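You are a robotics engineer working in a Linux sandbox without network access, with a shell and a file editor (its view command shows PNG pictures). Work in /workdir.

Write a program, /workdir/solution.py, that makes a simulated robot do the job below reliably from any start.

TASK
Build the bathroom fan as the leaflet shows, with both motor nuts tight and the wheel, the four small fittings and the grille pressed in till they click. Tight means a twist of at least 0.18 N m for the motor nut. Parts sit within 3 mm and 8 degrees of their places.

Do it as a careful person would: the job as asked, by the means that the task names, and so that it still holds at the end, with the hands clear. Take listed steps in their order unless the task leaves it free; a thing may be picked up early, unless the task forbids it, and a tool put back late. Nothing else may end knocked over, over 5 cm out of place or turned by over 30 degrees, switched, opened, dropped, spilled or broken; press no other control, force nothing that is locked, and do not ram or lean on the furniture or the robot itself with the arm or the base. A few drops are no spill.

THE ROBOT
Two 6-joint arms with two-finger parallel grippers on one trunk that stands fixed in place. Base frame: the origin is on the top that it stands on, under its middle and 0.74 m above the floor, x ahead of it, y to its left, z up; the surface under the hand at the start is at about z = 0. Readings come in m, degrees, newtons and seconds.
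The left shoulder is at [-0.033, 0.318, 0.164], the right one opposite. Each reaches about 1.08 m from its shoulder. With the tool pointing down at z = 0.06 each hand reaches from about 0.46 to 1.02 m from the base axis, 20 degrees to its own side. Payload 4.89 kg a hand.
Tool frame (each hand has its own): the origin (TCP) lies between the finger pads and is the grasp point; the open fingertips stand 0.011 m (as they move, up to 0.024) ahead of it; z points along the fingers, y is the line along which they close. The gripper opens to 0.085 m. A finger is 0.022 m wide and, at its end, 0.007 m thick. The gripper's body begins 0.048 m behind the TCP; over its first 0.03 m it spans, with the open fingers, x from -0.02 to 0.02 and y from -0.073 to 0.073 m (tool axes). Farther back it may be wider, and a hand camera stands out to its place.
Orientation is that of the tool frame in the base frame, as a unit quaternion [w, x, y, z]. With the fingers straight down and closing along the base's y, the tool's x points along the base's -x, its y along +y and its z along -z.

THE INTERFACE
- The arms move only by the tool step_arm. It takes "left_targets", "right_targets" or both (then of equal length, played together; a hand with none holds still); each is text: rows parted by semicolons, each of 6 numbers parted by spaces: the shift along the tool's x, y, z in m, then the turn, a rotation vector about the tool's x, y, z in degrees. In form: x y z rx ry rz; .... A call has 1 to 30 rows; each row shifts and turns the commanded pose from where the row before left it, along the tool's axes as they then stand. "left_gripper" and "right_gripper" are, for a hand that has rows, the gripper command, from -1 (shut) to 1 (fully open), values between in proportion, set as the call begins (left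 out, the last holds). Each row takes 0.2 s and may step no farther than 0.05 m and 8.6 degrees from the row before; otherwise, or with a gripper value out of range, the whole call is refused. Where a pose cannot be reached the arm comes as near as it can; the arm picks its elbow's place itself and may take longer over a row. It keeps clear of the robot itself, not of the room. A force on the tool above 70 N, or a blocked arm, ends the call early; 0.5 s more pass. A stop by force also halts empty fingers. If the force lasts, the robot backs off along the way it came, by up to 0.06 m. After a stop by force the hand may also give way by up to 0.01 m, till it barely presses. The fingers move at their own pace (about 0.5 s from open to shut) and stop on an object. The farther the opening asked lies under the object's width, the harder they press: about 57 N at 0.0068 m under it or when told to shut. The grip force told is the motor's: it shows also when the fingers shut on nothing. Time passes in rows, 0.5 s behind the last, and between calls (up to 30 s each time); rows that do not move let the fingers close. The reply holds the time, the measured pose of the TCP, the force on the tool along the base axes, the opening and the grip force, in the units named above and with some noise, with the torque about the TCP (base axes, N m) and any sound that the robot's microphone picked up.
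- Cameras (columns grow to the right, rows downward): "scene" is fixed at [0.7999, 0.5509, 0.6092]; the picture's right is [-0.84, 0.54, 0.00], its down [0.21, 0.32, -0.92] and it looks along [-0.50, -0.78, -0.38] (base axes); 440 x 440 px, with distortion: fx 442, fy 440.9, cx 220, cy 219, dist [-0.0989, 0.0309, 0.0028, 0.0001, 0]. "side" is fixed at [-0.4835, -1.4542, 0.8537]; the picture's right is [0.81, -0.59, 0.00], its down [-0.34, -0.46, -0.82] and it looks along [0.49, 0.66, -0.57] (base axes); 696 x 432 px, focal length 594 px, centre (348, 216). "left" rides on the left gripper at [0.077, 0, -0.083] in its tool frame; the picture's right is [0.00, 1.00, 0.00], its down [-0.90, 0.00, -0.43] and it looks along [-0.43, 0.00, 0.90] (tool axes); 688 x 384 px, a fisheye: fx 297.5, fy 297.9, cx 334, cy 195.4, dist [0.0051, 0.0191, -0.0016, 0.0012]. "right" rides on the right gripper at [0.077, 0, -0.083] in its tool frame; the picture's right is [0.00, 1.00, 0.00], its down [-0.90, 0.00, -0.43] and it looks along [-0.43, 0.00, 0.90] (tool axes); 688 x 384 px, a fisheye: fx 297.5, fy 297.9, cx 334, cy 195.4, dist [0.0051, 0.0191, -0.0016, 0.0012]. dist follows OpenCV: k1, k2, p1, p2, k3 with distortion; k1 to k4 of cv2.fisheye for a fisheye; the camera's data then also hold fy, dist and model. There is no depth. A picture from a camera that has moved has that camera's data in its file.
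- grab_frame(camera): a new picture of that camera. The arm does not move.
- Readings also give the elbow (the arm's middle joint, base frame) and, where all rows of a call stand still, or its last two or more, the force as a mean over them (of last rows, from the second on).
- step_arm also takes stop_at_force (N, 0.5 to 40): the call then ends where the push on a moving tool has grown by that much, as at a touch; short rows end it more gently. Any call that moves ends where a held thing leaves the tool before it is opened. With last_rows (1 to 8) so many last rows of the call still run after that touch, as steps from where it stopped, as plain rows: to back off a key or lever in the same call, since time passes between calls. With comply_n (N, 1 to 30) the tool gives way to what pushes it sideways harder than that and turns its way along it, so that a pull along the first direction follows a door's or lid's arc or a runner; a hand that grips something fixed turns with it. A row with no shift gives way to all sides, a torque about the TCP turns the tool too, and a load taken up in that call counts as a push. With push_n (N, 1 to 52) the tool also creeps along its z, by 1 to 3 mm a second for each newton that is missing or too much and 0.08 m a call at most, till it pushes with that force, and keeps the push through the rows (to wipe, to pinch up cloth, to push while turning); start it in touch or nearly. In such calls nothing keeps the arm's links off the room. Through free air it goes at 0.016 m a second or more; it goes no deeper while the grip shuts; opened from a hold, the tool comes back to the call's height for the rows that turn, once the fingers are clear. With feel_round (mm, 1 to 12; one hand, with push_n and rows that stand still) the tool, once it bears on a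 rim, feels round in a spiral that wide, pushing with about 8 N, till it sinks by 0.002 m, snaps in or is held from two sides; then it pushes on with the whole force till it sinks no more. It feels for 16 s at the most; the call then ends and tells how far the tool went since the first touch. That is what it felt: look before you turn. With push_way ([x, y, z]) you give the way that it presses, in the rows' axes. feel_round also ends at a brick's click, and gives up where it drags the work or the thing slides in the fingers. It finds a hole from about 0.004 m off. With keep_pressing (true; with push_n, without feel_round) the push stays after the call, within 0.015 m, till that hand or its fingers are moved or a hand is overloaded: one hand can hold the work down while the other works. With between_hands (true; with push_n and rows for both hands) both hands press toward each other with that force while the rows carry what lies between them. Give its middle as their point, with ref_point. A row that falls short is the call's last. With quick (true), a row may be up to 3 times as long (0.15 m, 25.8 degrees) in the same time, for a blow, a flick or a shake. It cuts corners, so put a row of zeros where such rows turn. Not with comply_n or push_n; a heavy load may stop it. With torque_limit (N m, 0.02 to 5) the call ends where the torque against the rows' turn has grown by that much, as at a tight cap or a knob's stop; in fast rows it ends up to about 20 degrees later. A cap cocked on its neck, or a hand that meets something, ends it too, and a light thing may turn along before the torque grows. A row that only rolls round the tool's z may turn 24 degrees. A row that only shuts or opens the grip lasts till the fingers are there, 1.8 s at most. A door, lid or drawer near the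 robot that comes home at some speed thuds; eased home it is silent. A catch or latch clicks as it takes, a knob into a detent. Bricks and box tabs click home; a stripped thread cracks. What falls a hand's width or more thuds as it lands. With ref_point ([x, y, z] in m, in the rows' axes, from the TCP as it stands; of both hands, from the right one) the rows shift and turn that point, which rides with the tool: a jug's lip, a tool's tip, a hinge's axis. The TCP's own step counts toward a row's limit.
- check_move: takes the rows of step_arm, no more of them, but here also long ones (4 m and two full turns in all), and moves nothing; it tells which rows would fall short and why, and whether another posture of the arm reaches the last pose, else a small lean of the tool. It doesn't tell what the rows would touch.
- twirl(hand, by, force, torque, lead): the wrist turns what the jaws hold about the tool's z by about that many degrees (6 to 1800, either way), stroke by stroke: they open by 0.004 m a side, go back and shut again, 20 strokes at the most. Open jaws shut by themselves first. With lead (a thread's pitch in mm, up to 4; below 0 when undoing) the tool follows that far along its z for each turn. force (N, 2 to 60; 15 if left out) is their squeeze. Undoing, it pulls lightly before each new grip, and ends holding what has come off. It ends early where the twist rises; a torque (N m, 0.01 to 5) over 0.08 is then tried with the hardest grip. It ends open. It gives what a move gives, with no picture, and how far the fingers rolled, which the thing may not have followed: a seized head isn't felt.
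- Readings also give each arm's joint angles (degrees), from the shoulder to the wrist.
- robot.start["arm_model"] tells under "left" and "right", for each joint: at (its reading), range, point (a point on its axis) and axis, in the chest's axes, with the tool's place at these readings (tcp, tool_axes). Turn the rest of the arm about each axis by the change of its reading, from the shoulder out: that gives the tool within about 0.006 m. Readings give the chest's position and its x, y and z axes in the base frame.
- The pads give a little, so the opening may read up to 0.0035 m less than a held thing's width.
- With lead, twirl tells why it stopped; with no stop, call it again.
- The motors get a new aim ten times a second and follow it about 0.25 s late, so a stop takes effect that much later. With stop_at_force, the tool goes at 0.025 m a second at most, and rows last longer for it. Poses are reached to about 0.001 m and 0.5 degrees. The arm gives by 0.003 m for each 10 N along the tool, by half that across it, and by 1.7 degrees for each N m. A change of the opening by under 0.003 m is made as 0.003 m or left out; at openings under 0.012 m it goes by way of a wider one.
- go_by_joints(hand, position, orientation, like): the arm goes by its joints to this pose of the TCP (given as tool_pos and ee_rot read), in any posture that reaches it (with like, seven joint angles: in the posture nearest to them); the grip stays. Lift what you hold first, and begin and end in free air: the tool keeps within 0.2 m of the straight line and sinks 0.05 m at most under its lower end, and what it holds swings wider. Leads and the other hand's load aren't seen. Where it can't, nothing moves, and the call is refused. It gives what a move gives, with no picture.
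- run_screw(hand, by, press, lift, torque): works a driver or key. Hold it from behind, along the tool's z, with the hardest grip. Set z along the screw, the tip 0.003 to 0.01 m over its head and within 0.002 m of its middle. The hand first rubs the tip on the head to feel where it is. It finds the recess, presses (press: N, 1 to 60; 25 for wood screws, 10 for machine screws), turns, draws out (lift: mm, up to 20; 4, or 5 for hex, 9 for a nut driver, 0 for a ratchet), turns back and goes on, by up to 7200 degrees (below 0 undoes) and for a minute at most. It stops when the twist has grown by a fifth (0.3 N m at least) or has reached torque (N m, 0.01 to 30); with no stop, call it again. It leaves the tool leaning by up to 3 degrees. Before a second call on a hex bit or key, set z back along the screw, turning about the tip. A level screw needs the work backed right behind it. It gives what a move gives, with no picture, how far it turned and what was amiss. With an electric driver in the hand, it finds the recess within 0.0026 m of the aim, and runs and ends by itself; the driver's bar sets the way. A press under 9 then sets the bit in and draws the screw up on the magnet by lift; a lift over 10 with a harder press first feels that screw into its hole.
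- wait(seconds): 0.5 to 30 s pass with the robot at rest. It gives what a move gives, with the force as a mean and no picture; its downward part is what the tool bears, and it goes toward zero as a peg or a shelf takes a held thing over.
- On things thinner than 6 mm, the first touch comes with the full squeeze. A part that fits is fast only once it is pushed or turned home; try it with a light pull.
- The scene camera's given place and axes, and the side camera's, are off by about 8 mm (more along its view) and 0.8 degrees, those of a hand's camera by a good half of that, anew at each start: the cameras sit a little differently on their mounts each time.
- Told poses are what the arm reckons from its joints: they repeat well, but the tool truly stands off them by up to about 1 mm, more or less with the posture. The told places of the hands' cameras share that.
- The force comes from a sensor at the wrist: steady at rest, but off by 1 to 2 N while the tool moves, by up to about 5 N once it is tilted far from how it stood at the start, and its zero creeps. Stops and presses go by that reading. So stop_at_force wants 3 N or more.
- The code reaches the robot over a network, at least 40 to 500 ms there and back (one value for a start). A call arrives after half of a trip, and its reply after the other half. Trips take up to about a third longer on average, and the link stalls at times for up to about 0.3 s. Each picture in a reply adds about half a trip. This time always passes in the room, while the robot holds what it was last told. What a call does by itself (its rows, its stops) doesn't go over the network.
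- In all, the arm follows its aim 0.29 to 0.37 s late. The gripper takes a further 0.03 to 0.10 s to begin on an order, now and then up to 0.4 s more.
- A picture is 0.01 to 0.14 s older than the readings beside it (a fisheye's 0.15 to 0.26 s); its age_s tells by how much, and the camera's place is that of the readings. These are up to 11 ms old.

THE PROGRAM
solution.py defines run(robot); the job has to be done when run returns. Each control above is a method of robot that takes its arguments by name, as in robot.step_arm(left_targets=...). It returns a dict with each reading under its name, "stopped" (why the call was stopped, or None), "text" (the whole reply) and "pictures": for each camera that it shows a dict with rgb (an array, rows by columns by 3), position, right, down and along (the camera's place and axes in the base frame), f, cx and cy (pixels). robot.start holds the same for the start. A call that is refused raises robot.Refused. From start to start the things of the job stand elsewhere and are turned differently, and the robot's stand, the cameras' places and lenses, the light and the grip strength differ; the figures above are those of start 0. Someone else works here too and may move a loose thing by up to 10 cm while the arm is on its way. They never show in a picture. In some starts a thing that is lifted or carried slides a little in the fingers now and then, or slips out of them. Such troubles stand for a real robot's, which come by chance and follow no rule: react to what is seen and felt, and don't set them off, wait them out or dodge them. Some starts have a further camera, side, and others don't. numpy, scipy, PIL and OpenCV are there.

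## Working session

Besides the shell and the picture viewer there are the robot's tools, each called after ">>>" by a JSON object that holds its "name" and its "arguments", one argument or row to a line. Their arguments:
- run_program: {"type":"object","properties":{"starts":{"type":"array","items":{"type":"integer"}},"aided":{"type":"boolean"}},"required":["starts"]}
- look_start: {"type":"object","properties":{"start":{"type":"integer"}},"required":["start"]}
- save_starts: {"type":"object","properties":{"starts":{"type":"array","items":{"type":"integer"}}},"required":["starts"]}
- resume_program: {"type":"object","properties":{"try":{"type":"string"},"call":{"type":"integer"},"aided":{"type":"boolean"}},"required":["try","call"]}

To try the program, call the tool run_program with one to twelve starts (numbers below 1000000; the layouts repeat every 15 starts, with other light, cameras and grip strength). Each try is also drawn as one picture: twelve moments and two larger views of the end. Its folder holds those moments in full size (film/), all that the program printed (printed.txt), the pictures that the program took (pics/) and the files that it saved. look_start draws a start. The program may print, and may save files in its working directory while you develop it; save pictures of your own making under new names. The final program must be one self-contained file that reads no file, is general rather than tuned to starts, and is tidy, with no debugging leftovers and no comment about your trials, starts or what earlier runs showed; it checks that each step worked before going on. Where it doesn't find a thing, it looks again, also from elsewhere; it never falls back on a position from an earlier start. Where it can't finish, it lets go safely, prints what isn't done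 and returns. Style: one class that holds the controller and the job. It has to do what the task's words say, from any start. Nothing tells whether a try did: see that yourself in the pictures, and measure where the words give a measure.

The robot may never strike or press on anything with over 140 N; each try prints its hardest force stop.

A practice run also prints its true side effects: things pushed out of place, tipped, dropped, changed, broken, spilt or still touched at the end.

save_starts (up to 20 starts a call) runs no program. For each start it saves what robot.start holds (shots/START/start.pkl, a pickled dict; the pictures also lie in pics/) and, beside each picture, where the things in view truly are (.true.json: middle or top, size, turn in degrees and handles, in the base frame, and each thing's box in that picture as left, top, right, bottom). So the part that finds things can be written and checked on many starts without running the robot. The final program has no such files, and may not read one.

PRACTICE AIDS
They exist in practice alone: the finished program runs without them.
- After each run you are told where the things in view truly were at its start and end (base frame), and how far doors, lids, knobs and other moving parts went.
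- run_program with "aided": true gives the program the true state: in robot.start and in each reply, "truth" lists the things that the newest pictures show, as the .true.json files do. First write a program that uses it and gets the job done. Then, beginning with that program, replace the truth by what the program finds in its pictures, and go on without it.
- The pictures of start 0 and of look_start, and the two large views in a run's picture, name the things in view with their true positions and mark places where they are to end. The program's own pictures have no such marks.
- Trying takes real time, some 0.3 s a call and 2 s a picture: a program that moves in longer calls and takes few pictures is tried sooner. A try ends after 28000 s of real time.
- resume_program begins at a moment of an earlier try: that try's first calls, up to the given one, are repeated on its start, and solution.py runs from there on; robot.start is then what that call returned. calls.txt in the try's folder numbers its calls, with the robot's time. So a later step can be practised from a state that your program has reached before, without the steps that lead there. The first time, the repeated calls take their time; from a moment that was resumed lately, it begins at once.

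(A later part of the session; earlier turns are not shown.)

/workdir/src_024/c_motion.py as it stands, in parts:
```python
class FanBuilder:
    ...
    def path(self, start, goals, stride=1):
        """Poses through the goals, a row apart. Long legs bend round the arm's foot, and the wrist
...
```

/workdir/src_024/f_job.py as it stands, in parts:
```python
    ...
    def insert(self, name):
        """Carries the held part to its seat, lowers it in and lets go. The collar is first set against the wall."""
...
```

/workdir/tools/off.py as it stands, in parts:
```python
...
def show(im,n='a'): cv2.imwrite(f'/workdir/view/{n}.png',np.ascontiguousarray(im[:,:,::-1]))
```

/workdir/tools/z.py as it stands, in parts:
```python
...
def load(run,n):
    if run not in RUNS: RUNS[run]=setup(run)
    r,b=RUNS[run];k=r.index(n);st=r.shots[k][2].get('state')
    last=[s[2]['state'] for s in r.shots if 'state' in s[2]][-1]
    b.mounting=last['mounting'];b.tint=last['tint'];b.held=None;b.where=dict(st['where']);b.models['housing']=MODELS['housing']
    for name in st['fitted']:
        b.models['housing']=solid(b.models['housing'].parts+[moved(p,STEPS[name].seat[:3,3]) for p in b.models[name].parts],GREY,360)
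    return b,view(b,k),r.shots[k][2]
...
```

```bash
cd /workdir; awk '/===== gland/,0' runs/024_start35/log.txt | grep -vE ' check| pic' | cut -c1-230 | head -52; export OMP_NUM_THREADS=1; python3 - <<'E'
import sys;sys.path.insert(0,'/workdir/tools')
from off import *
S=pickle.load(open('/workdir/runs/024_start34/shots.pkl','rb'))
ims=[s[1]['rgb'] for s in S[:4]]
print([ (im.mean().round(1),(im[...,1]==0).mean().round(3)) for im in ims])
show(np.vstack([np.hstack(ims[:2]),np.hstack(ims[2:4])]))
E
```

```text
===== gland cpu 78
305 t581 R x11 {'right_gripper': -0.162} [230.4 -900.6 93.2] yaw -87.0 z[0.01 -0.04 -1.00] F [0.3 0.0 0.0] Tz -0.02 g 35.6/0 head pan, tilt: [-42.7, 55.6]
   >> gland 0.7153 [229.1 -904.6 14.0] tilt 0 yaw -180.0 | err [0.1 -2.6 -6.0] tilt 0 yaw -171.0
308 t584 R x2  [230.3 -900.3 144.6] yaw -87.0 z[0.01 -0.04 -1.00] F [0.1 0.3 -0.3] Tz -0.05 g 35.6/0 head pan, tilt: [-42.7, 55.6]
309 t586 R x9 {'right_gripper': 1.0} [222.1 -898.8 145.9] yaw -17.3 z[0.17 -0.05 -0.98] F [0.2 0.5 -0.7] Tz -0.04 g 85.2/0 head pan, tilt: [-42.7, 55.6]
   >> gland 0.6376 [228.7 -901.2 21.2] tilt 1 yaw 122.9 | err [-0.3 0.8 1.2] tilt 0 yaw -171.0
313 t591 R x6 {'right_gripper': -0.162} [229.2 -900.1 91.9] yaw -42.2 z[-0.02 -0.01 -1.00] F [-0.1 0.1 0.3] Tz -0.02 g 35.2/0 head pan, tilt: [-42.7, 55.6]
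   >> gland 0.719 [228.7 -901.2 21.2] tilt 1 yaw 115.7 | err [-0.3 0.8 1.2] tilt 0 yaw -171.0
317 t596 R x1 {'right_gripper': -0.162} [229.0 -900.3 91.6] yaw -49.2 z[-0.01 -0.00 -1.00] F [0.1 0.1 0.0] Tz -0.01 g 35.2/0 head pan, tilt: [-42.7, 55.6]
318 t597 R x1  [228.4 -901.0 93.1] yaw -49.0 z[-0.01 -0.00 -1.00] F [-0.3 0.1 -0.4] Tz -0.02 g 35.2/0 head pan, tilt: [-42.7, 55.6]
319 t600 R x2 {'stop_at_force': 6} [229.0 -901.2 43.6] yaw -49.2 z[-0.01 -0.00 -1.00] F [0.0 0.2 0.4] Tz -0.02 g 35.2/0 head pan, tilt: [-42.7, 55.6]
320 t601 R x1 {'right_gripper': -0.633} [229.0 -901.2 43.6] yaw -49.2 z[-0.01 -0.00 -1.00] F [0.0 0.2 0.3] Tz -0.01 g 24.8/42 head pan, tilt: [-42.7, 55.6]
   >> load 0.9518 [229.1 -900.5 21.2] tilt 1 yaw 115.9 slid [0.3 0.8 0.2] | err [0.1 1.5 1.2] tilt 0 yaw -171.0
322 t603 R x1 {'stop_at_force': 12} [228.9 -900.9 51.2] yaw -49.2 z[-0.01 -0.00 -1.00] F [-0.3 0.2 -0.5] Tz -0.04 g 24.8/42 head pan, tilt: [-42.7, 55.6]
323 t604 R x3  [228.2 -900.4 158.9] yaw -49.0 z[-0.01 -0.00 -1.00] F [-0.2 0.3 -0.5] Tz -0.03 g 24.8/42 head pan, tilt: [-42.7, 55.6]
325 t608 R x9  [377.2 -684.4 157.7] yaw -104.5 z[-0.00 -0.00 -1.00] F [-0.2 0.4 0.2] Tz -0.03 g 24.8/42 head pan, tilt: [-42.7, 55.6]
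   >> load 0.9936 [377.7 -684.0 134.9] tilt 0 yaw 60.5 slid [1.4 0.5 0.5] | err [0.7 1.0 0.9] tilt 1 yaw 134.0
   >> housing 0.7153 [363.2 -596.2 41.0] tilt 0 yaw -29.4 | err [8.2 -3.2 0.0] tilt 0 yaw 150.0
327 t612 R x2 {'stop_at_force': 7} [377.4 -683.2 92.1] yaw -104.5 z[0.00 -0.01 -1.00] F [0.1 0.1 0.0] Tz -0.01 g 24.8/43 head pan, tilt: [-42.7, 55.6]
   >> load 0.9947 [377.8 -683.4 68.9] tilt 0 yaw 60.6 slid [1.3 0.4 0.4] | err [0.8 0.6 -0.1] tilt 1 yaw 134.0
   >> housing 0.7059 [362.9 -596.2 41.0] tilt 0 yaw -29.5 | err [7.9 -3.2 0.0] tilt 0 yaw 150.0
329 t615 R x1 {'stop_at_force': 5} [377.1 -683.0 79.1] yaw -104.5 z[0.00 -0.01 -1.00] F [-0.2 0.7 0.0] Tz -0.02 g 24.8/43 head pan, tilt: [-42.7, 55.6] stopped in row 1 (right hand): TOUCH
   >> left 0.002054 
330 t616 R x1 {'right_gripper': -0.256} [377.1 -683.0 79.2] yaw -104.5 z[0.00 -0.01 -1.00] F [0.0 0.8 0.1] Tz -0.02 g 31.6/0 head pan, tilt: [-42.7, 55.6]
332 t618 R x2  [377.2 -684.6 103.0] yaw -104.5 z[0.00 -0.01 -1.00] F [-0.5 0.4 -0.4] Tz -0.04 g 31.6/0 head pan, tilt: [-42.7, 55.6]
333 t619 R x1 {'right_gripper': -0.765} [377.2 -684.6 102.9] yaw -104.5 z[0.00 -0.01 -1.00] F [-0.2 0.5 -0.3] Tz -0.04 g 9.2/0 head pan, tilt: [-42.7, 55.6]
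334 t621 R x1 {'stop_at_force': 5} [377.7 -685.0 93.9] yaw -104.5 z[0.00 -0.01 -1.00] F [-0.1 0.1 1.0] Tz -0.04 g 9.2/0 head pan, tilt: [-42.7, 55.6] stopped in row 1 (right hand): TOUCH
   >> touch 0.001404 
335 t623 R x5 {'push_n': 20, 'push_way': [0.0, -0.0, 1.0]} [377.7 -685.0 93.5] yaw -104.4 z[0.01 -0.00 -1.00] F [-1.6 2.4 20.3] Tz -0.02 g 9.6/1 head pan, tilt: [-42.7, 55.6]
336 t625 R x5 {'push_n': 30, 'push_way': [0.0, -0.0, 1.0]} [377.9 -685.1 93.4] yaw -104.4 z[0.01 -0.00 -1.00] F [-3.6 4.4 30.8] Tz -0.02 g 10.0/4 head pan, tilt: [-42.7, 55.6]
337 t627 R x5 {'push_n': 38, 'push_way': [0.0, -0.0, 1.0]} [377.8 -685.3 93.4] yaw -104.4 z[0.01 -0.00 -1.00] F [-4.5 6.0 38.5] Tz -0.01 g 10.8/5 head pan, tilt: [-42.7, 55.6]
338 t629 R x5 {'push_n': 45, 'push_way': [0.0, -0.0, 1.0]} [378.0 -685.4 93.3] yaw -104.4 z[0.01 -0.00 -1.00] F [-5.9 7.7 46.4] Tz 0.00 g 11.2/7 head pan, tilt: [-42.7, 55.6]
339 t631 R x5 {'push_n': 52, 'push_way': [0.0, -0.0, 1.0]} [378.1 -685.5 93.3] yaw -104.2 z[0.01 0.00 -1.00] F [-5.7 7.6 54.0] Tz 0.00 g 9.6/14 head pan, tilt: [-42.7, 55.6]
   >> pressed 0.0008043 
340 t632 R x2  [376.6 -683.9 140.2] yaw -104.4 z[0.00 -0.00 -1.00] F [-0.2 0.5 -0.5] Tz -0.04 g 9.6/0 head pan, tilt: [-42.7, 55.6] stopped in row 2 (right hand): the held thing left the tool; the commanded pose is now the measure
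341 t634 R x1  [376.5 -683.5 145.4] yaw -104.4 z[0.00 -0.00 -1.00] F [-0.4 0.3 -0.2] Tz -0.04 g 9.6/0 head pan, tilt: [-42.7, 55.6]
   >> gland TROUBLE it has not gone home 0 
342 t635 R x1 {'stop_at_force': 15} [376.6 -683.6 145.4] yaw -104.4 z[0.00 -0.00 -1.00] F [-0.5 0.4 -0.1] Tz -0.04 g 9.6/0 head pan, tilt: [-42.7, 55.6]
344 t638 R x12 {'right_gripper': 1.0} [348.0 -679.4 147.1] yaw -9.9 z[0.17 -0.03 -0.98] F [0.4 0.0 -0.5] Tz -0.03 g 85.2/0 head pan, tilt: [-42.7, 55.6]
347 t643 R x12 {'right_gripper': 1.0} [376.6 -654.7 147.7] yaw -90.1 z[0.00 -0.17 -0.98] F [0.6 -0.1 0.1] Tz -0.05 g 85.2/0 head pan, tilt: [-42.7, 55.6]
   >> gland sought 0.7776 [378.2 -683.5 55.2] tilt 9 yaw -38.4 | err [1.2 0.5 0.2] tilt 8 yaw 134.0
   >> gland seated 0.7026 [376.9 -685.1 54.8] tilt 0 yaw -29.5 | err [-0.1 -1.1 -0.2] tilt 8 yaw 134.0
350 t646 R x3 {'right_gripper': -0.765} [376.6 -684.3 102.0] yaw -90.0 z[0.00 0.00 -1.00] F [0.1 0.1 -0.2] Tz -0.03 g 9.6/0 head pan, tilt: [-42.7, 55.6]
351 t648 R x1 {'stop_at_force': 5} [376.9 -684.5 94.1] yaw -90.0 z[0.00 0.00 -1.00] F [-0.1 0.7 1.3] Tz -0.02 g 9.6/0 head pan, tilt: [-42.7, 55.6] stopped in row 1 (right hand): TOUCH
   >> touch 0.001604 
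352 t650 R x5 {'push_n': 20, 'push_way': [0.0, 0.0, 1.0]} [377.7 -684.6 93.6] yaw -89.9 z[0.01 0.00 -1.00] F [0.6 3.1 19.6] Tz -0.01 g 10.0/1 head pan, tilt: [-42.7, 55.6]
353 t652 R x5 {'push_n': 30, 'push_way': [0.0, 0.0, 1.0]} [377.8 -684.7 93.5] yaw -89.9 z[0.01 0.00 -1.00] F [1.6 5.4 27.7] Tz 0.00 g 10.0/2 head pan, tilt: [-42.7, 55.6]
354 t654 R x5 {'push_n': 38, 'push_way': [0.0, 0.0, 1.0]} [377.9 -684.7 93.4] yaw -89.9 z[0.01 0.00 -1.00] F [0.4 7.5 37.7] Tz -0.02 g 10.4/3 head pan, tilt: [-42.7, 55.6]
355 t656 R x5 {'push_n': 45, 'push_way': [0.0, 0.0, 1.0]} [377.9 -684.7 93.3] yaw -89.8 z[0.01 0.00 -1.00] F [-0.4 8.8 43.3] Tz -0.02 g 10.8/4 head pan, tilt: [-42.7, 55.6]
356 t658 R x5 {'push_n': 52, 'push_way': [0.0, 0.0, 1.0]} [377.6 -684.9 93.4] yaw -89.7 z[0.01 0.01 -1.00] F [-3.7 9.9 51.5] Tz 0.04 g 6.8/4 head pan, tilt: [-42.7, 55.6]
   >> pressed 0.0009043 
357 t660 R x2  [376.5 -684.8 138.8] yaw -89.7 z[0.00 -0.00 -1.00] F [0.2 0.0 0.2] Tz -0.03 g 10.0/0 head pan, tilt: [-42.7, 55.6] stopped in row 2 (right hand): the held thing left the tool; the commanded pose is now the measured 
[(np.float64(96.4), np.float64(0.035)), (np.float64(105.2), np.float64(0.034)), (np.float64(116.3), np.float64(0.034)), (np.float64(128.7), np.float64(0.034))]
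```

View /workdir/view/a.png

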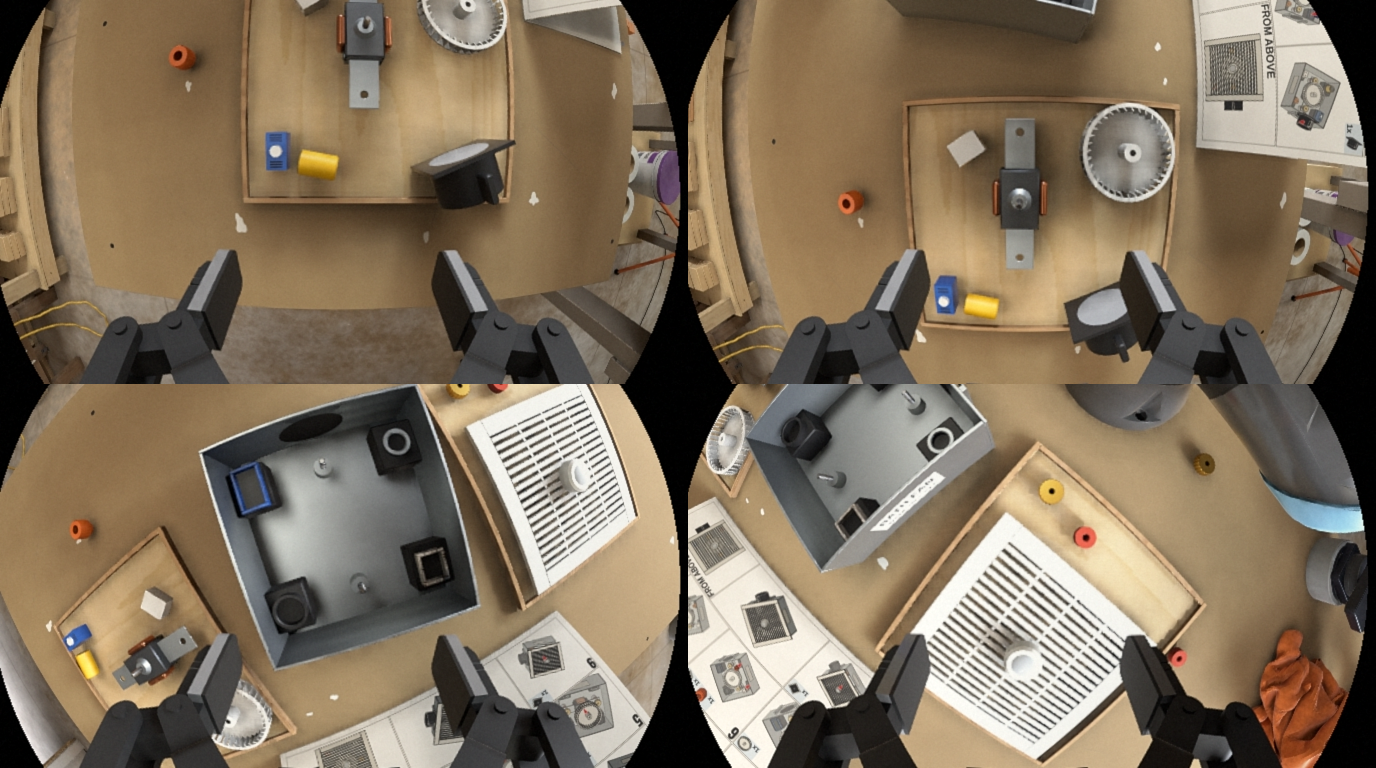

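```bash
cd /workdir && wc -l src/*.py && cat src/a_head.py src/b_models.py
```

```text
   86 src/a_head.py
  398 src/b_models.py
  213 src/c_motion.py
  377 src/d_vision.py
  176 src/e_plan.py
  278 src/f_job.py
 1528 total
"""Builds the bathroom fan in the leaflet's order.

Every thing is a small solid model that is fitted to the edges in the hand cameras' pictures.
The right hand does the work; the left one is parked out of its way.
Poses are 4 x 4 matrices in metres and angles are degrees; the models are written in millimetres.
"""
import contextlib
import functools
import heapq
import itertools
import time
from operator import attrgetter
from types import SimpleNamespace as Record

import cv2
import numpy as np
from numpy.linalg import inv, norm
from scipy.spatial.transform import Rotation


def shift(x=0.0, y=0.0, z=0.0):
    pose = np.eye(4)
    pose[:3, 3] = x, y, z
    return pose


def turn(x=0.0, y=0.0, z=0.0):
    pose = np.eye(4)
    pose[:3, :3] = cv2.Rodrigues(np.radians([x, y, z], dtype=float))[0]
    return pose


def turn_of(pose):
    return Rotation.from_matrix(pose[:3, :3]).as_rotvec(degrees=True)


def carry(pose, points):
    return np.asarray(points) @ pose[:3, :3].T + pose[:3, 3]


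def wrap(angle, period=360):
    return (angle + period / 2) % period - period / 2


def bearing(vector):
    return np.degrees(np.arctan2(vector[1], vector[0]))


def heading_to(angle):
    return np.array([np.cos(np.radians(angle)), np.sin(np.radians(angle)), 0.0])


def hanging(point, yaw, lean=0.0):
    """A tool pose with the fingers down. The camera looks toward yaw; a positive lean lifts it."""
    return shift(*point) @ turn(z=yaw) @ turn(y=180 + lean)


def yaw_of(pose):
    return bearing(pose[:3, 1]) - 90


def raised(pose, height):
    return shift(z=height) @ pose


def apart(first, second):
    """The distance and the angle between two poses."""
    return norm(first[:3, 3] - second[:3, 3]), norm(turn_of(inv(first) @ second))


def cheapest_first(options, surcharge):
    """Yields the items of (cost, item) pairs by their full cost, working out a surcharge only once it matters."""
    queue = sorted((cost, number, False) for number, (cost, _) in enumerate(options))
    while queue:
        cost, number, complete = heapq.heappop(queue)
        if complete and cost < np.inf:
            yield options[number][1]
        elif not complete:
            heapq.heappush(queue, (cost + surcharge(options[number][1]), number, True))


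def rows(start, poses):
    steps = [inv(a) @ b for a, b in zip([start] + poses, poses)]
    return '; '.join(' '.join(f'{value:.6f}' for value in [*step[:3, 3], *turn_of(step)]) for step in steps)


# ---- solid models

def box(x0, x1, y0, y1, z0, z1, colour):
    low, high = np.sort([[x0, y0, z0], [x1, y1, z1]], axis=0) / 1000
    return Record(round=False, low=low, high=high, colour=colour)


def tube(u, v, radius, w0, w1, colour, bore=0.0, axis=2):
    """A cylinder from w0 to w1 along the given axis; u and v place it on the two axes that follow."""
    order = [(axis + 1) % 3, (axis + 2) % 3, axis]
    back = np.argsort(order)
    low = np.array([u - radius, v - radius, w0])[back] / 1000
    high = np.array([u + radius, v + radius, w1])[back] / 1000
    return Record(round=True, low=low, high=high, colour=colour, order=order, back=back,
                  radius=radius / 1000, bore=bore / 1000, half=(w1 - w0) / 2000)


def frame(x, y, half_x, half_y, wall, z0, z1, colour):
    """Four walls round an opening of the given half sizes."""
    out_x, out_y = half_x + wall, half_y + wall
    return ([box(x + s * half_x, x + s * out_x, y - out_y, y + out_y, z0, z1, colour) for s in (-1, 1)]
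            + [box(x - out_x, x + out_x, y + s * half_y, y + s * out_y, z0, z1, colour) for s in (-1, 1)])


def solid(parts, colour, period=0, tipped=()):
    """A thing's model, its main part first. Its colour is what gives it away in a picture, and it looks the same after a turn
    by period about z (0: round). Tipped lists the turns about x, then y, in which it may lie other than upright."""
    low, high = np.min([part.low for part in parts], axis=0), np.max([part.high for part in parts], axis=0)
    return Record(parts=parts, colour=colour, period=period, size=high - low, centre=(low + high) / 2,
                  corners=np.array(list(itertools.product(*zip(low, high)))), radius=norm(high - low) / 2,
                  rests=[turn(y=y) @ turn(x=x) for x, y in [(0, 0), *tipped]])


def step(seat, entry, lodged, handle, bite, widths, top, spread, clicks=False):
    """How a part goes in. Its foot ends at the seat, in the housing's frame; it first meets the housing at
    the height of entry and is surely caught at that of lodged. The fingertips go a bite past its handle, where
    it has the given widths across its y and its x. They press on it at the height of top, a spread apart."""
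    return Record(seat=shift(*np.divide(seat, 1000)), travel=(entry - seat[2]) / 1000, lodged=(lodged - seat[2]) / 1000,
                  handle=np.divide(handle, 1000), bite=bite / 1000, widths=np.divide(widths, 1000), top=top / 1000,
                  spread=spread / 1000, clicks=clicks)


def moved(part, offset):
    return Record(**{**vars(part), 'low': part.low + offset, 'high': part.high + offset})


WOOD, RIM, PLANK = (165, 140, 100), (186, 140, 92), (207, 180, 132)
WHITE, STEEL, GREY = (216, 214, 200), (162, 165, 162), (122, 127, 126)
SLATE, BLACK = (68, 68, 65), (33, 33, 31)
RED, ORANGE, COPPER = (204, 82, 62), (226, 102, 38), (160, 96, 58)
YELLOW, BRASS, BLUE = (225, 174, 42), (208, 161, 68), (66, 99, 162)
SHADOW = (0.56, 0.5, 0.4)  # what is left of a colour where only the table lights it
ON_HEAD, ON_SIDE, ON_FRONT, ON_BACK = (180, 0), (90, 0), (0, 90), (0, -90)

MODELS = {
    'housing': solid(
        frame(0, 0, 97.6, 92.6, 2.4, 0, 82, GREY) + [box(-100, 100, -95, 95, 0, 3, GREY)]
        + [tube(0, 40.5, 31, 97.3, 100.3, BLACK, axis=0),
           box(38.5, 81.5, -87.5, -52.5, 3, 40, BLACK), tube(60, -70, 12.6, 46, 49, WHITE, bore=8.5),
           box(-81.5, -38.5, -87.5, -52.5, 3, 40, BLACK), *frame(-60, -70, 12.5, 10.5, 3, 40, 49, WHITE),
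           box(38.5, 81.5, 52.5, 87.5, 3, 40, BLACK), *frame(60, 70, 18.5, 10.5, 3, 40, 49, BLUE),
           box(-81.5, -38.5, 52.5, 91.5, 3, 40, BLACK), tube(-60, 72, 16.2, 40, 49, BLACK, bore=13)]
        + [part for s in (-1, 1) for part in (
            tube(62 * s, 0, 9, 3, 20, STEEL), tube(62 * s, 0, 3, 20, 45, STEEL),
            box(100, 109, 43.5 * s, 49 * s, 0, 60, GREY), box(107, 109, 37.5 * s, 49 * s, 0, 60, GREY))],
        GREY, 360),
    'board': solid(frame(0, 0, 129, 144, 6, 0, 12, RIM) + [box(-130, 130, -145, 145, 0, 6, PLANK)], PLANK, 180),
    'foot': solid([tube(0, 0, 75, 0, 20, SLATE), tube(0, 0, 60, 20, 230, SLATE)], SLATE),
    'mount': solid([tube(0, 0, 11, 0, 12, RED, bore=3.5)], RED, 0, [ON_SIDE]),
    'motor': solid(
        [box(-28, 28, -18, 18, 0, 39.8, SLATE), box(-75, 75, -14, 14, 24.5, 26.5, STEEL),
         box(-14, 14, -25.5, 25.5, 8, 35, COPPER), tube(0, 0, 10.5, 39.8, 42.5, STEEL), tube(0, 0, 6.75, 42.5, 46, STEEL),
         tube(0, 0, 3, 46, 64, STEEL), tube(-62, 0, 4, 25, 26.6, SLATE), tube(62, 0, 4, 25, 26.6, SLATE)],
        GREY, 180, [ON_SIDE, (128, 0)]),
    'nut': solid([tube(0, 0, 12.2, 3.4, 15, BRASS), tube(0, 0, 7.9, 0, 3.4, BRASS), tube(0, 0, 3.3, -0.05, 15.05, BLACK)],
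                 BRASS, 0, [ON_HEAD, ON_SIDE]),
    'wheel': solid(
        [tube(0, 0, 50.4, 0, 2.5, WHITE), tube(0, 0, 49.4, 2.5, 21, STEEL, bore=42.3), tube(0, 0, 50.4, 21, 22, WHITE, bore=46),
         tube(0, 0, 9, 2.5, 26, WHITE), tube(0, 0, 3, 25, 26.05, SLATE)], WHITE),
    'gland': solid([tube(0, 0, 11.6, 7.3, 28, ORANGE, bore=5.7), tube(0, 0, 7.5, 0, 7.3, ORANGE)],
                   ORANGE, 0, [ON_HEAD, ON_SIDE]),
    'receptacle': solid(
        [box(-12, 12, -9.8, 9.8, 0, 30, WHITE)] + [box(x - 0.75, x + 0.75, -4, 4, 29, 30.05, BLACK) for x in (-5.8, 5.8)],
        WHITE, 180, [ON_HEAD, ON_SIDE, ON_FRONT]),
    'sensor': solid(
        [box(-18, 18, -10, 10, 1.7, 28, BLUE), box(-16, 16, -8, 8, 0, 1.7, BLUE), tube(0, 0, 5.6, 28, 32, WHITE)]
        + [box(x - 0.5, x + 0.5, -6, 6, 27, 28.05, BLACK) for x in (-15.5, -12.7, -9.9, 9.9, 12.7, 15.5)],
        BLUE, 180, [ON_HEAD, ON_SIDE, ON_FRONT]),
    'capacitor': solid([tube(0, 0, 12.6, 0, 35.6, YELLOW), tube(0, 0, 9, 35.6, 37, BLACK)], YELLOW, 0, [ON_HEAD, ON_SIDE]),
    'collar': solid(
        [box(-21, -17, -42, 42, 0, 75.5, SLATE), tube(0, 37.5, 34, -17, 21, SLATE, bore=30.6, axis=0),
         box(-17, 19, -11, 11, 0, 4.5, SLATE), box(-5, 19, -4, 4, 70, 89, SLATE),
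         tube(0, 37.5, 30.6, -21.1, -16.9, GREY, axis=0)], SLATE, 360, [ON_FRONT, ON_BACK, (90, 12), (-90, 12)]),
    'grille': solid(
        [box(-111, 111, -106, 106, 7.5, 14, WHITE), box(-97, 97, -92, 92, 0, 7.5, WHITE), tube(0, 0, 20, 14, 32.7, WHITE),
         tube(0, 0, 12, 32, 33, STEEL)] + [box(-90, 90, 73.3 * s, 76.7 * s, 13, 14.05, SLATE) for s in (-1, 1)],
        WHITE, 180),
}

STEPS = {
    'mount 1': step((-62, 0, 20), 45, 40, (0, 0, 7), 5, [22], 12, 10),
    'mount 2': step((62, 0, 20), 45, 40, (0, 0, 7), 5, [22], 12, 10),
    'motor': step((0, 0, 8), 21, 16, (0, 0, 23), 11, [52, 0], 40, 26),
    'nut 1': step((-62, 0, 34.5), 45, 42.5, (0, 0, 9.5), 6.5, [25.8], 15, 10),
    'nut 2': step((62, 0, 34.5), 45, 42.5, (0, 0, 9.5), 6.5, [25.8], 15, 10),
    'wheel': step((0, 0, 54), 72, 66, (0, 0, 17), 10, [18], 25.5, 8, clicks=True),
    'gland': step((60, -70, 40), 49, 45, (0, 0, 19), 7, [23.6], 28, 10, clicks=True),
    'receptacle': step((-60, -70, 40), 49, 45, (0, 0, 19), 7, [20, 24], 30, 8, clicks=True),
    'sensor': step((60, 70, 40), 49, 45, (0, 0, 19), 7, [20, 36], 28, 17, clicks=True),
    'capacitor': step((-60, 72, 40), 49, 45.5, (0, 0, 22), 8, [25], 37, 8, clicks=True),
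    'collar': step((122.3, 0, 3), 60, 10, (7.5, 0, 81), 8, [8, 0], 89.3, 0),
    'grille': step((0, 0, 75), 82, 79, (0, 0, 24), 8, [40], 32.7, 26, clicks=True),
}
# Further grips for a big part that has fallen over: the handle, its turn about z, the bite and the width.
SPARE_GRIPS = {'collar': [((2, 0, 37.5), 0, 3, 68), ((0, 0, 37.5), 90, -20, 42), ((6, 0, 85), 0, 2, 8)],
               'motor': [((0, 0, 36), 90, 0, 56), ((0, 0, 10), 90, 0, 56)]}
BIG_PARTS = ('motor', 'wheel', 'collar', 'grille')
BOARDS = ('board 1', 'board 2')

UP = np.array([0.0, 0.0, 1.0])
WIDEST = 0.085
GIVE = 0.0003  # m that the arm yields to each newton
TIGHT = 0.22  # N m, with a margin over the 0.18 that a nut needs
WRIST_LENGTH, WRIST_OFFSET = 0.242, 0.134
PARKING = (0.38, 0.34, 0.33)
SAFE_HEIGHT, HOVER = 0.122, 0.05
SURVEY = ((0.30, -0.99, -90), (0.33, -0.83, -90), (0.33, -0.60, -30), (0.30, -0.37, 40), (0.28, -0.20, 90))
SLANTING = (-10, 50, 35)  # leans at which the camera sees a thing's side as well as its top
CAMERA_SLACK = (6, 6, 6, 1, 1, 1)
BENCH = Record(low=np.array([-0.02, -1.1]), high=np.array([0.52, -0.02]))


def kind_of(name):
    return name.split()[0]


def respun(model, pose):
    """A round model's pose, spun about its own axis till its x is level."""
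    return pose if model.period else pose @ turn(z=bearing(pose[2, :2]) - 90)


def bottom(model, pose):
    """The height of a model's lowest point."""
    def depth(part):
        spans = abs(pose[2, :3]) * (part.high - part.low) / 2
        return norm(spans[part.order[:2]]) + spans[part.order[2]] if part.round else spans.sum()
    return min(carry(pose, (part.low + part.high) / 2)[2] - depth(part) for part in model.parts)


def at_rest(model, pose, floor):
    """The nearest pose in which the model lies at rest on a floor of this height."""
    middle, pose = carry(pose, model.centre), respun(model, pose).copy()
    ups = [(rest @ turn(z=spin))[2, :3] for rest in model.rests for spin in range(0, 360, model.period or 360)]
    ups += [axis for axis in np.vstack([np.eye(3), -np.eye(3)]) if max(np.dot(ups, axis)) < 0.95]
    up = max(ups, key=lambda way: way @ pose[2, :3])
    pose[:3, :3] = Rotation.align_vectors(UP, pose[:3, :3] @ up)[0].as_matrix() @ pose[:3, :3]
    return shift(*(middle - carry(pose, model.centre))[:2], floor - bottom(model, pose)) @ pose


def turned_over(model, pose):
    return respun(model, pose @ shift(*model.centre) @ turn(*ON_HEAD) @ shift(*-model.centre))


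def tilt_of(pose):
    return np.degrees(np.arccos(np.clip(pose[2, 2], -1, 1)))


def fingertip(gap):
    """How far the fingertips stand ahead of the tool's origin at this opening."""
    return np.sqrt(0.0575 ** 2 - (gap / 2 - 0.0057) ** 2) - 0.033


@functools.cache
def hand_pieces(gap):
    """The gripper and its camera as convex pieces, each given by points on it in the tool's frame."""
    g, t = gap * 500, fingertip(gap) * 1000
    knuckle = 60 + 0.35 * g
    finger = [(-11, 11, [(g, t), (g + 7.5, t), (g + 7.5, t - 44), (g, t - 44)]),
              (-11, 11, [(g + 7, t - 6), (g + 12.5, t - 8), (g + 13, t - 44), (g + 7, t - 44)]),
              (-14, 14, [(g, t - 38), (g + 13, t - 38), (g + 20, t - 44), (g + 31, t - 44), (g + 31, t - 58), (g, t - 58)]),
              (-14, 14, [(g + 14, t - 50), (g + 31, t - 44), (knuckle, -62), (knuckle, -80), (40, -85)]),
              (-20, 20, [(g - 2, t - 50), (g + 14, t - 50), (22, -85), (4, -85)])]
    body = [(-20, 20, [(-25, -48), (25, -48), (42, -85), (-42, -85)]),
            (-38, 38, [(-38, -100), (38, -100), (38, -160), (-38, -160)]),
            (-56, -30, [(-20, -83), (20, -83), (20, -120), (-20, -120)]),
            (35, 98, [(-28, -77), (28, -77), (28, -125), (-28, -125)])]
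    pieces = []
    for x0, x1, outline in finger + [(a, b, np.multiply(o, (-1, 1))) for a, b, o in finger] + body:
        spacing = 3 if min(z for _, z in outline) > -100 else 8
        ring = np.vstack([np.linspace(a, b, int(norm(a - b) / spacing) + 2)
                          for a, b in zip(np.array(outline), np.roll(outline, -1, axis=0))])
        pieces.append(np.vstack([np.c_[np.full(len(ring), x), ring]
                                 for x in np.linspace(x0, x1, (x1 - x0) // spacing + 2)]) / 1000)
    return pieces


def hand_points(gap):
    return np.vstack(hand_pieces(round(gap, 3)))


def pad_corners(tool, gap):
    """Where the two ends of the fingertips' edge are, the lower one first."""
    corners = carry(tool, [(x, 0, fingertip(gap)) for x in (-0.011, 0.011)])
    return corners[corners[:, 2].argsort()]


def workable(tool):
    """Whether the tool hangs steeply enough, with its camera well off the bench."""
    return tool[2, 2] < -0.46 and tool[2, 0] > -0.65 and abs(tool[2, 1]) < 0.55


def distances(model, points):
    """How far each point, in the model's frame, lies outside each of its parts (below zero: inside)."""
    gaps = []
    for part in model.parts:
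        local = points - (part.low + part.high) / 2
        if part.round:
            u, v, w = local[:, part.order].T
            out = np.hypot(u, v)
            excess = np.c_[np.maximum(out - part.radius, part.bore - out if part.bore else -1), abs(w) - part.half]
        else:
            excess = abs(local) - (part.high - part.low) / 2
        gaps.append(norm(np.maximum(excess, 0), axis=1) + np.minimum(excess.max(axis=1), 0))
    return np.array(gaps)


# ---- pictures of the models

def camera_pose(picture):
    pose = shift(*picture['position'])
    pose[:3, :3] = Rotation.from_matrix(np.transpose([picture[axis] for axis in ('right', 'down', 'along')])).as_matrix()
    return pose


def project(view, points):
    """The pixels at which the fisheye camera sees these points."""
    local = carry(inv(view.pose), points)
    out = np.maximum(np.hypot(local[..., 0], local[..., 1]), 1e-12)
    angle = np.arctan2(out, local[..., 2])
    return view.centre + view.focal * local[..., :2] * (angle * np.polyval(view.lens, angle ** 2) / out)[..., None]


def sight(view, pixels):
    """The directions in which these pixels look."""
    flat = (np.asarray(pixels, float) - view.centre) / view.focal
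    out = angle = np.maximum(norm(flat, axis=-1, keepdims=True), 1e-9)
    for _ in range(8):
        angle = out / np.polyval(view.lens, angle ** 2)
    return np.concatenate([flat * np.sin(angle) / out, np.cos(angle)], axis=-1) @ view.pose[:3, :3].T


def sample(image, pixels):
    pixels = pixels.astype(np.float32)
    return cv2.remap(image, pixels[..., 0], pixels[..., 1], cv2.INTER_LINEAR)


def shade(rgb):
    """Colours as their hue and a little of their brightness, both measured from the table's wood."""
    level = np.log((np.asarray(rgb, np.float32) + 4) / np.float32(np.add(WOOD, 4)))
    hue = level[..., ::2] - level[..., 1:2]
    return np.concatenate([hue / (norm(hue, axis=-1, keepdims=True) + 0.5), level.mean(axis=-1, keepdims=True) / 5], axis=-1)


def likeness(first, second):
    return np.exp(-((first - second) ** 2).sum(axis=-1) / 0.05)


def grain(image, blur):
    """Which way the edges run at each pixel, as the cosine and sine of twice their angle."""
    level = np.log(image + 12)
    across, down = cv2.Sobel(level, -1, 1, 0, scale=1 / 8), cv2.Sobel(level, -1, 0, 1, scale=1 / 8)
    xx, yy, xy = (cv2.blur(product.sum(axis=2), (3, 3)) for product in (across ** 2, down ** 2, across * down))
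    return cv2.GaussianBlur(np.dstack([xx - yy, 2 * xy]) / (xx + yy + 0.004)[..., None], (0, 0), blur)


def bench_grid(cell, height):
    x, y = np.meshgrid(*(np.arange(a, b, cell) for a, b in zip(BENCH.low, BENCH.high)))
    return np.dstack([x, y, np.full_like(x, height)])


def hits(part, origin, rays):
    """Yields the rays that meet each face of a part, with their depths and the face's normals."""
    first, second = (part.low - origin) / rays, (part.high - origin) / rays
    near = np.minimum(first, second)
    depth = near.max(axis=1)
    met = np.flatnonzero(depth < np.maximum(first, second).min(axis=1))
    if not part.round:
        yield met, depth[met], np.eye(3)[near[met].argmax(axis=1)] * -np.sign(rays[met])
        return
    start, rays = (origin - (part.low + part.high) / 2)[part.order], rays[met][:, part.order]
    a, b = (rays[:, :2] ** 2).sum(axis=1), rays[:, :2] @ start[:2]
    for radius, side in ((part.radius, 1), (part.bore, -1))[:2 if part.bore else 1]:
        root = b * b - a * (start[:2] @ start[:2] - radius ** 2)
        depth = (-b - side * np.sqrt(np.maximum(root, 0))) / a
        point = start + depth[:, None] * rays
        good = (root > 0) & (abs(point[:, 2]) < part.half)
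        yield met[good], depth[good], (point[good] * (side / radius, side / radius, 0))[:, part.back]
    facing = -np.sign(rays[:, 2])
    depth = (facing * part.half - start[2]) / rays[:, 2]
    out = norm(start[:2] + depth[:, None] * rays[:, :2], axis=1)
    good = (out < part.radius) & (out >= part.bore)
    yield met[good], depth[good], np.outer(facing[good], (0, 0, 1))[:, part.back]


def render(scene, origin, rays):
    """What each ray meets among the scene's (model, pose) pairs, or else on the table: its depth, its
    colour, how much light that gets, and the number of the thing (-1 for the table)."""
    depth = origin[2] / np.maximum(-rays[:, 2], 1e-3) + 0.01
    colour, light, owner = np.full((len(rays), 3), WOOD, float), np.ones(len(rays)), np.full(len(rays), -1)
    for number, (model, pose) in enumerate(scene):
        toward = carry(pose, model.centre) - origin
        near = np.flatnonzero(toward @ toward - (rays @ toward) ** 2 < model.radius ** 2)
        start, local = carry(inv(pose), origin), rays[near] @ pose[:3, :3] + 1e-12
        for part in model.parts if len(near) else ():
            for met, far, normals in hits(part, start, local):
                front = (far > 0) & (far < depth[near[met]])
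                index = near[met[front]]
                depth[index], colour[index], owner[index] = far[front], part.colour, number
                light[index] = 0.62 + 0.38 * np.maximum(normals[front] @ pose[2, :3], -0.5)
    return Record(depth=depth, colour=colour, light=light, owner=owner)


def wireframe(model, origin, spacing):
    """Points on a model's edges and on its cylinders' outlines as seen from origin, with their tangents."""
    points, tangents = [], []

    def line(a, b):
        count = int(norm(b - a) / spacing + 0.5)
        points.append(a + np.outer((np.arange(count) + 0.5) / max(count, 1), b - a))
        tangents.append(np.tile((b - a) / norm(b - a), (count, 1)))

    for part in model.parts:
        if not part.round:
            corners = np.array(list(itertools.product(*zip(part.low, part.high))))
            for corner, bit in itertools.product(range(8), (1, 2, 4)):
                if not corner & bit:
                    line(corners[corner], corners[corner | bit])
            continue
        middle, axes = (part.low + part.high) / 2, np.eye(3)[part.order]
        for radius, end in itertools.product(filter(None, (part.radius, part.bore)), (-part.half, part.half)):
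            angles = np.linspace(0, 2 * np.pi, max(10, int(2 * np.pi * radius / spacing)), endpoint=False)
            points.append(middle + end * axes[2] + radius * np.c_[np.cos(angles), np.sin(angles)] @ axes[:2])
            tangents.append(np.c_[-np.sin(angles), np.cos(angles)] @ axes[:2])
        seen_from = axes[:2] @ (origin - middle)
        spread = np.degrees(np.arccos(min(1, part.radius / max(norm(seen_from), 1e-9))))
        for side in (-spread, spread):
            flank = middle + part.radius * heading_to(bearing(seen_from) + side) @ axes
            line(flank - part.half * axes[2], flank + part.half * axes[2])
    return np.vstack(points), np.vstack(tangents)


def unit(vectors):
    return vectors / np.maximum(norm(vectors, axis=-1, keepdims=True), 1e-12)


def expected_edges(view, model, pose, others):
    """The model's edge points that should show in a view, with their pixels, normals and steps in colour."""
    origin = view.pose[:3, 3]
    spacing = max(model.radius / 30, norm(carry(pose, model.centre) - origin) / 150)
    points, tangents = wireframe(model, carry(inv(pose), origin), spacing)
    points, tangents = carry(pose, points), tangents @ pose[:3, :3].T
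    pixels, rays = project(view, points), unit(points - origin)
    across = np.cross(rays, tangents)
    keep = (sample(view.clear, pixels[None])[0] > 0.99) & (norm(across, axis=1) > 0.3)
    points, tangents, pixels, rays, across = points[keep], tangents[keep], pixels[keep], rays[keep], unit(across[keep])
    sides = render([(model, pose)] + others, origin, unit(np.vstack([rays + 0.002 * across, rays - 0.002 * across])))
    depths, colours = sides.depth.reshape(2, -1), (sides.colour * sides.light[:, None]).reshape(2, -1, 3)
    distance, change = norm(points - origin, axis=1), colours[0] - colours[1]
    keep = ((abs(depths.min(axis=0) - distance) < 0.007) & (depths.max(axis=0) > distance - 0.0015)
            & (norm(change, axis=1) > 18) & (sides.owner.reshape(2, -1) == 0).any(axis=0))
    points, pixels = points[keep], pixels[keep]
    normals = unit(project(view, points + 1e-4 * tangents[keep]) - pixels)[:, ::-1] * (-1, 1)
    normals *= np.sign(((project(view, points + 1e-4 * across[keep]) - pixels) * normals).sum(axis=1))[:, None]
    return Record(points=points, pixels=pixels, normals=normals, change=unit(change[keep]),
                  leeway=np.maximum(1.1, 0.0006 * view.focal[0] / distance[keep]))


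def weightiest(fits):
    return max(fits, key=attrgetter('weight'))


def match_edges(view, edges, span):
    """How many pixels along its normal each edge truly lies, and how much to trust that."""
    offsets = np.arange(-span - 1, span + 1.01, 0.5)
    line = edges.pixels[:, None] + offsets[:, None] * edges.normals[:, None]
    along = edges.normals[:, None, ::-1] * (-1, 1)
    profile = sum(sample(view.image, line + k * along) for k in (-1, 0, 1)) / 3
    slope, offsets = profile[:, 2:] - profile[:, :-2], offsets[1:-1]
    strength = np.maximum((slope * edges.change[:, None]).sum(axis=2), 0.35 * norm(slope, axis=2))
    before, peak, after = strength[:, :-2], strength[:, 1:-1], strength[:, 2:]
    merit = np.where((peak > before) & (peak >= after) & (peak > 3.5), np.sqrt(peak), 0)
    merit *= np.exp(-(offsets[1:-1] / span) ** 2)
    best = np.arange(len(merit)), merit.argmax(axis=1)
    bend = np.minimum(before[best] - 2 * peak[best] + after[best], -1e-6)
    found = offsets[1:-1][best[1]] + 0.25 * np.clip((before[best] - after[best]) / bend, -2, 2)
    return found, np.where(merit[best] > 0, np.minimum(peak[best] / 20, 1), 0)
```

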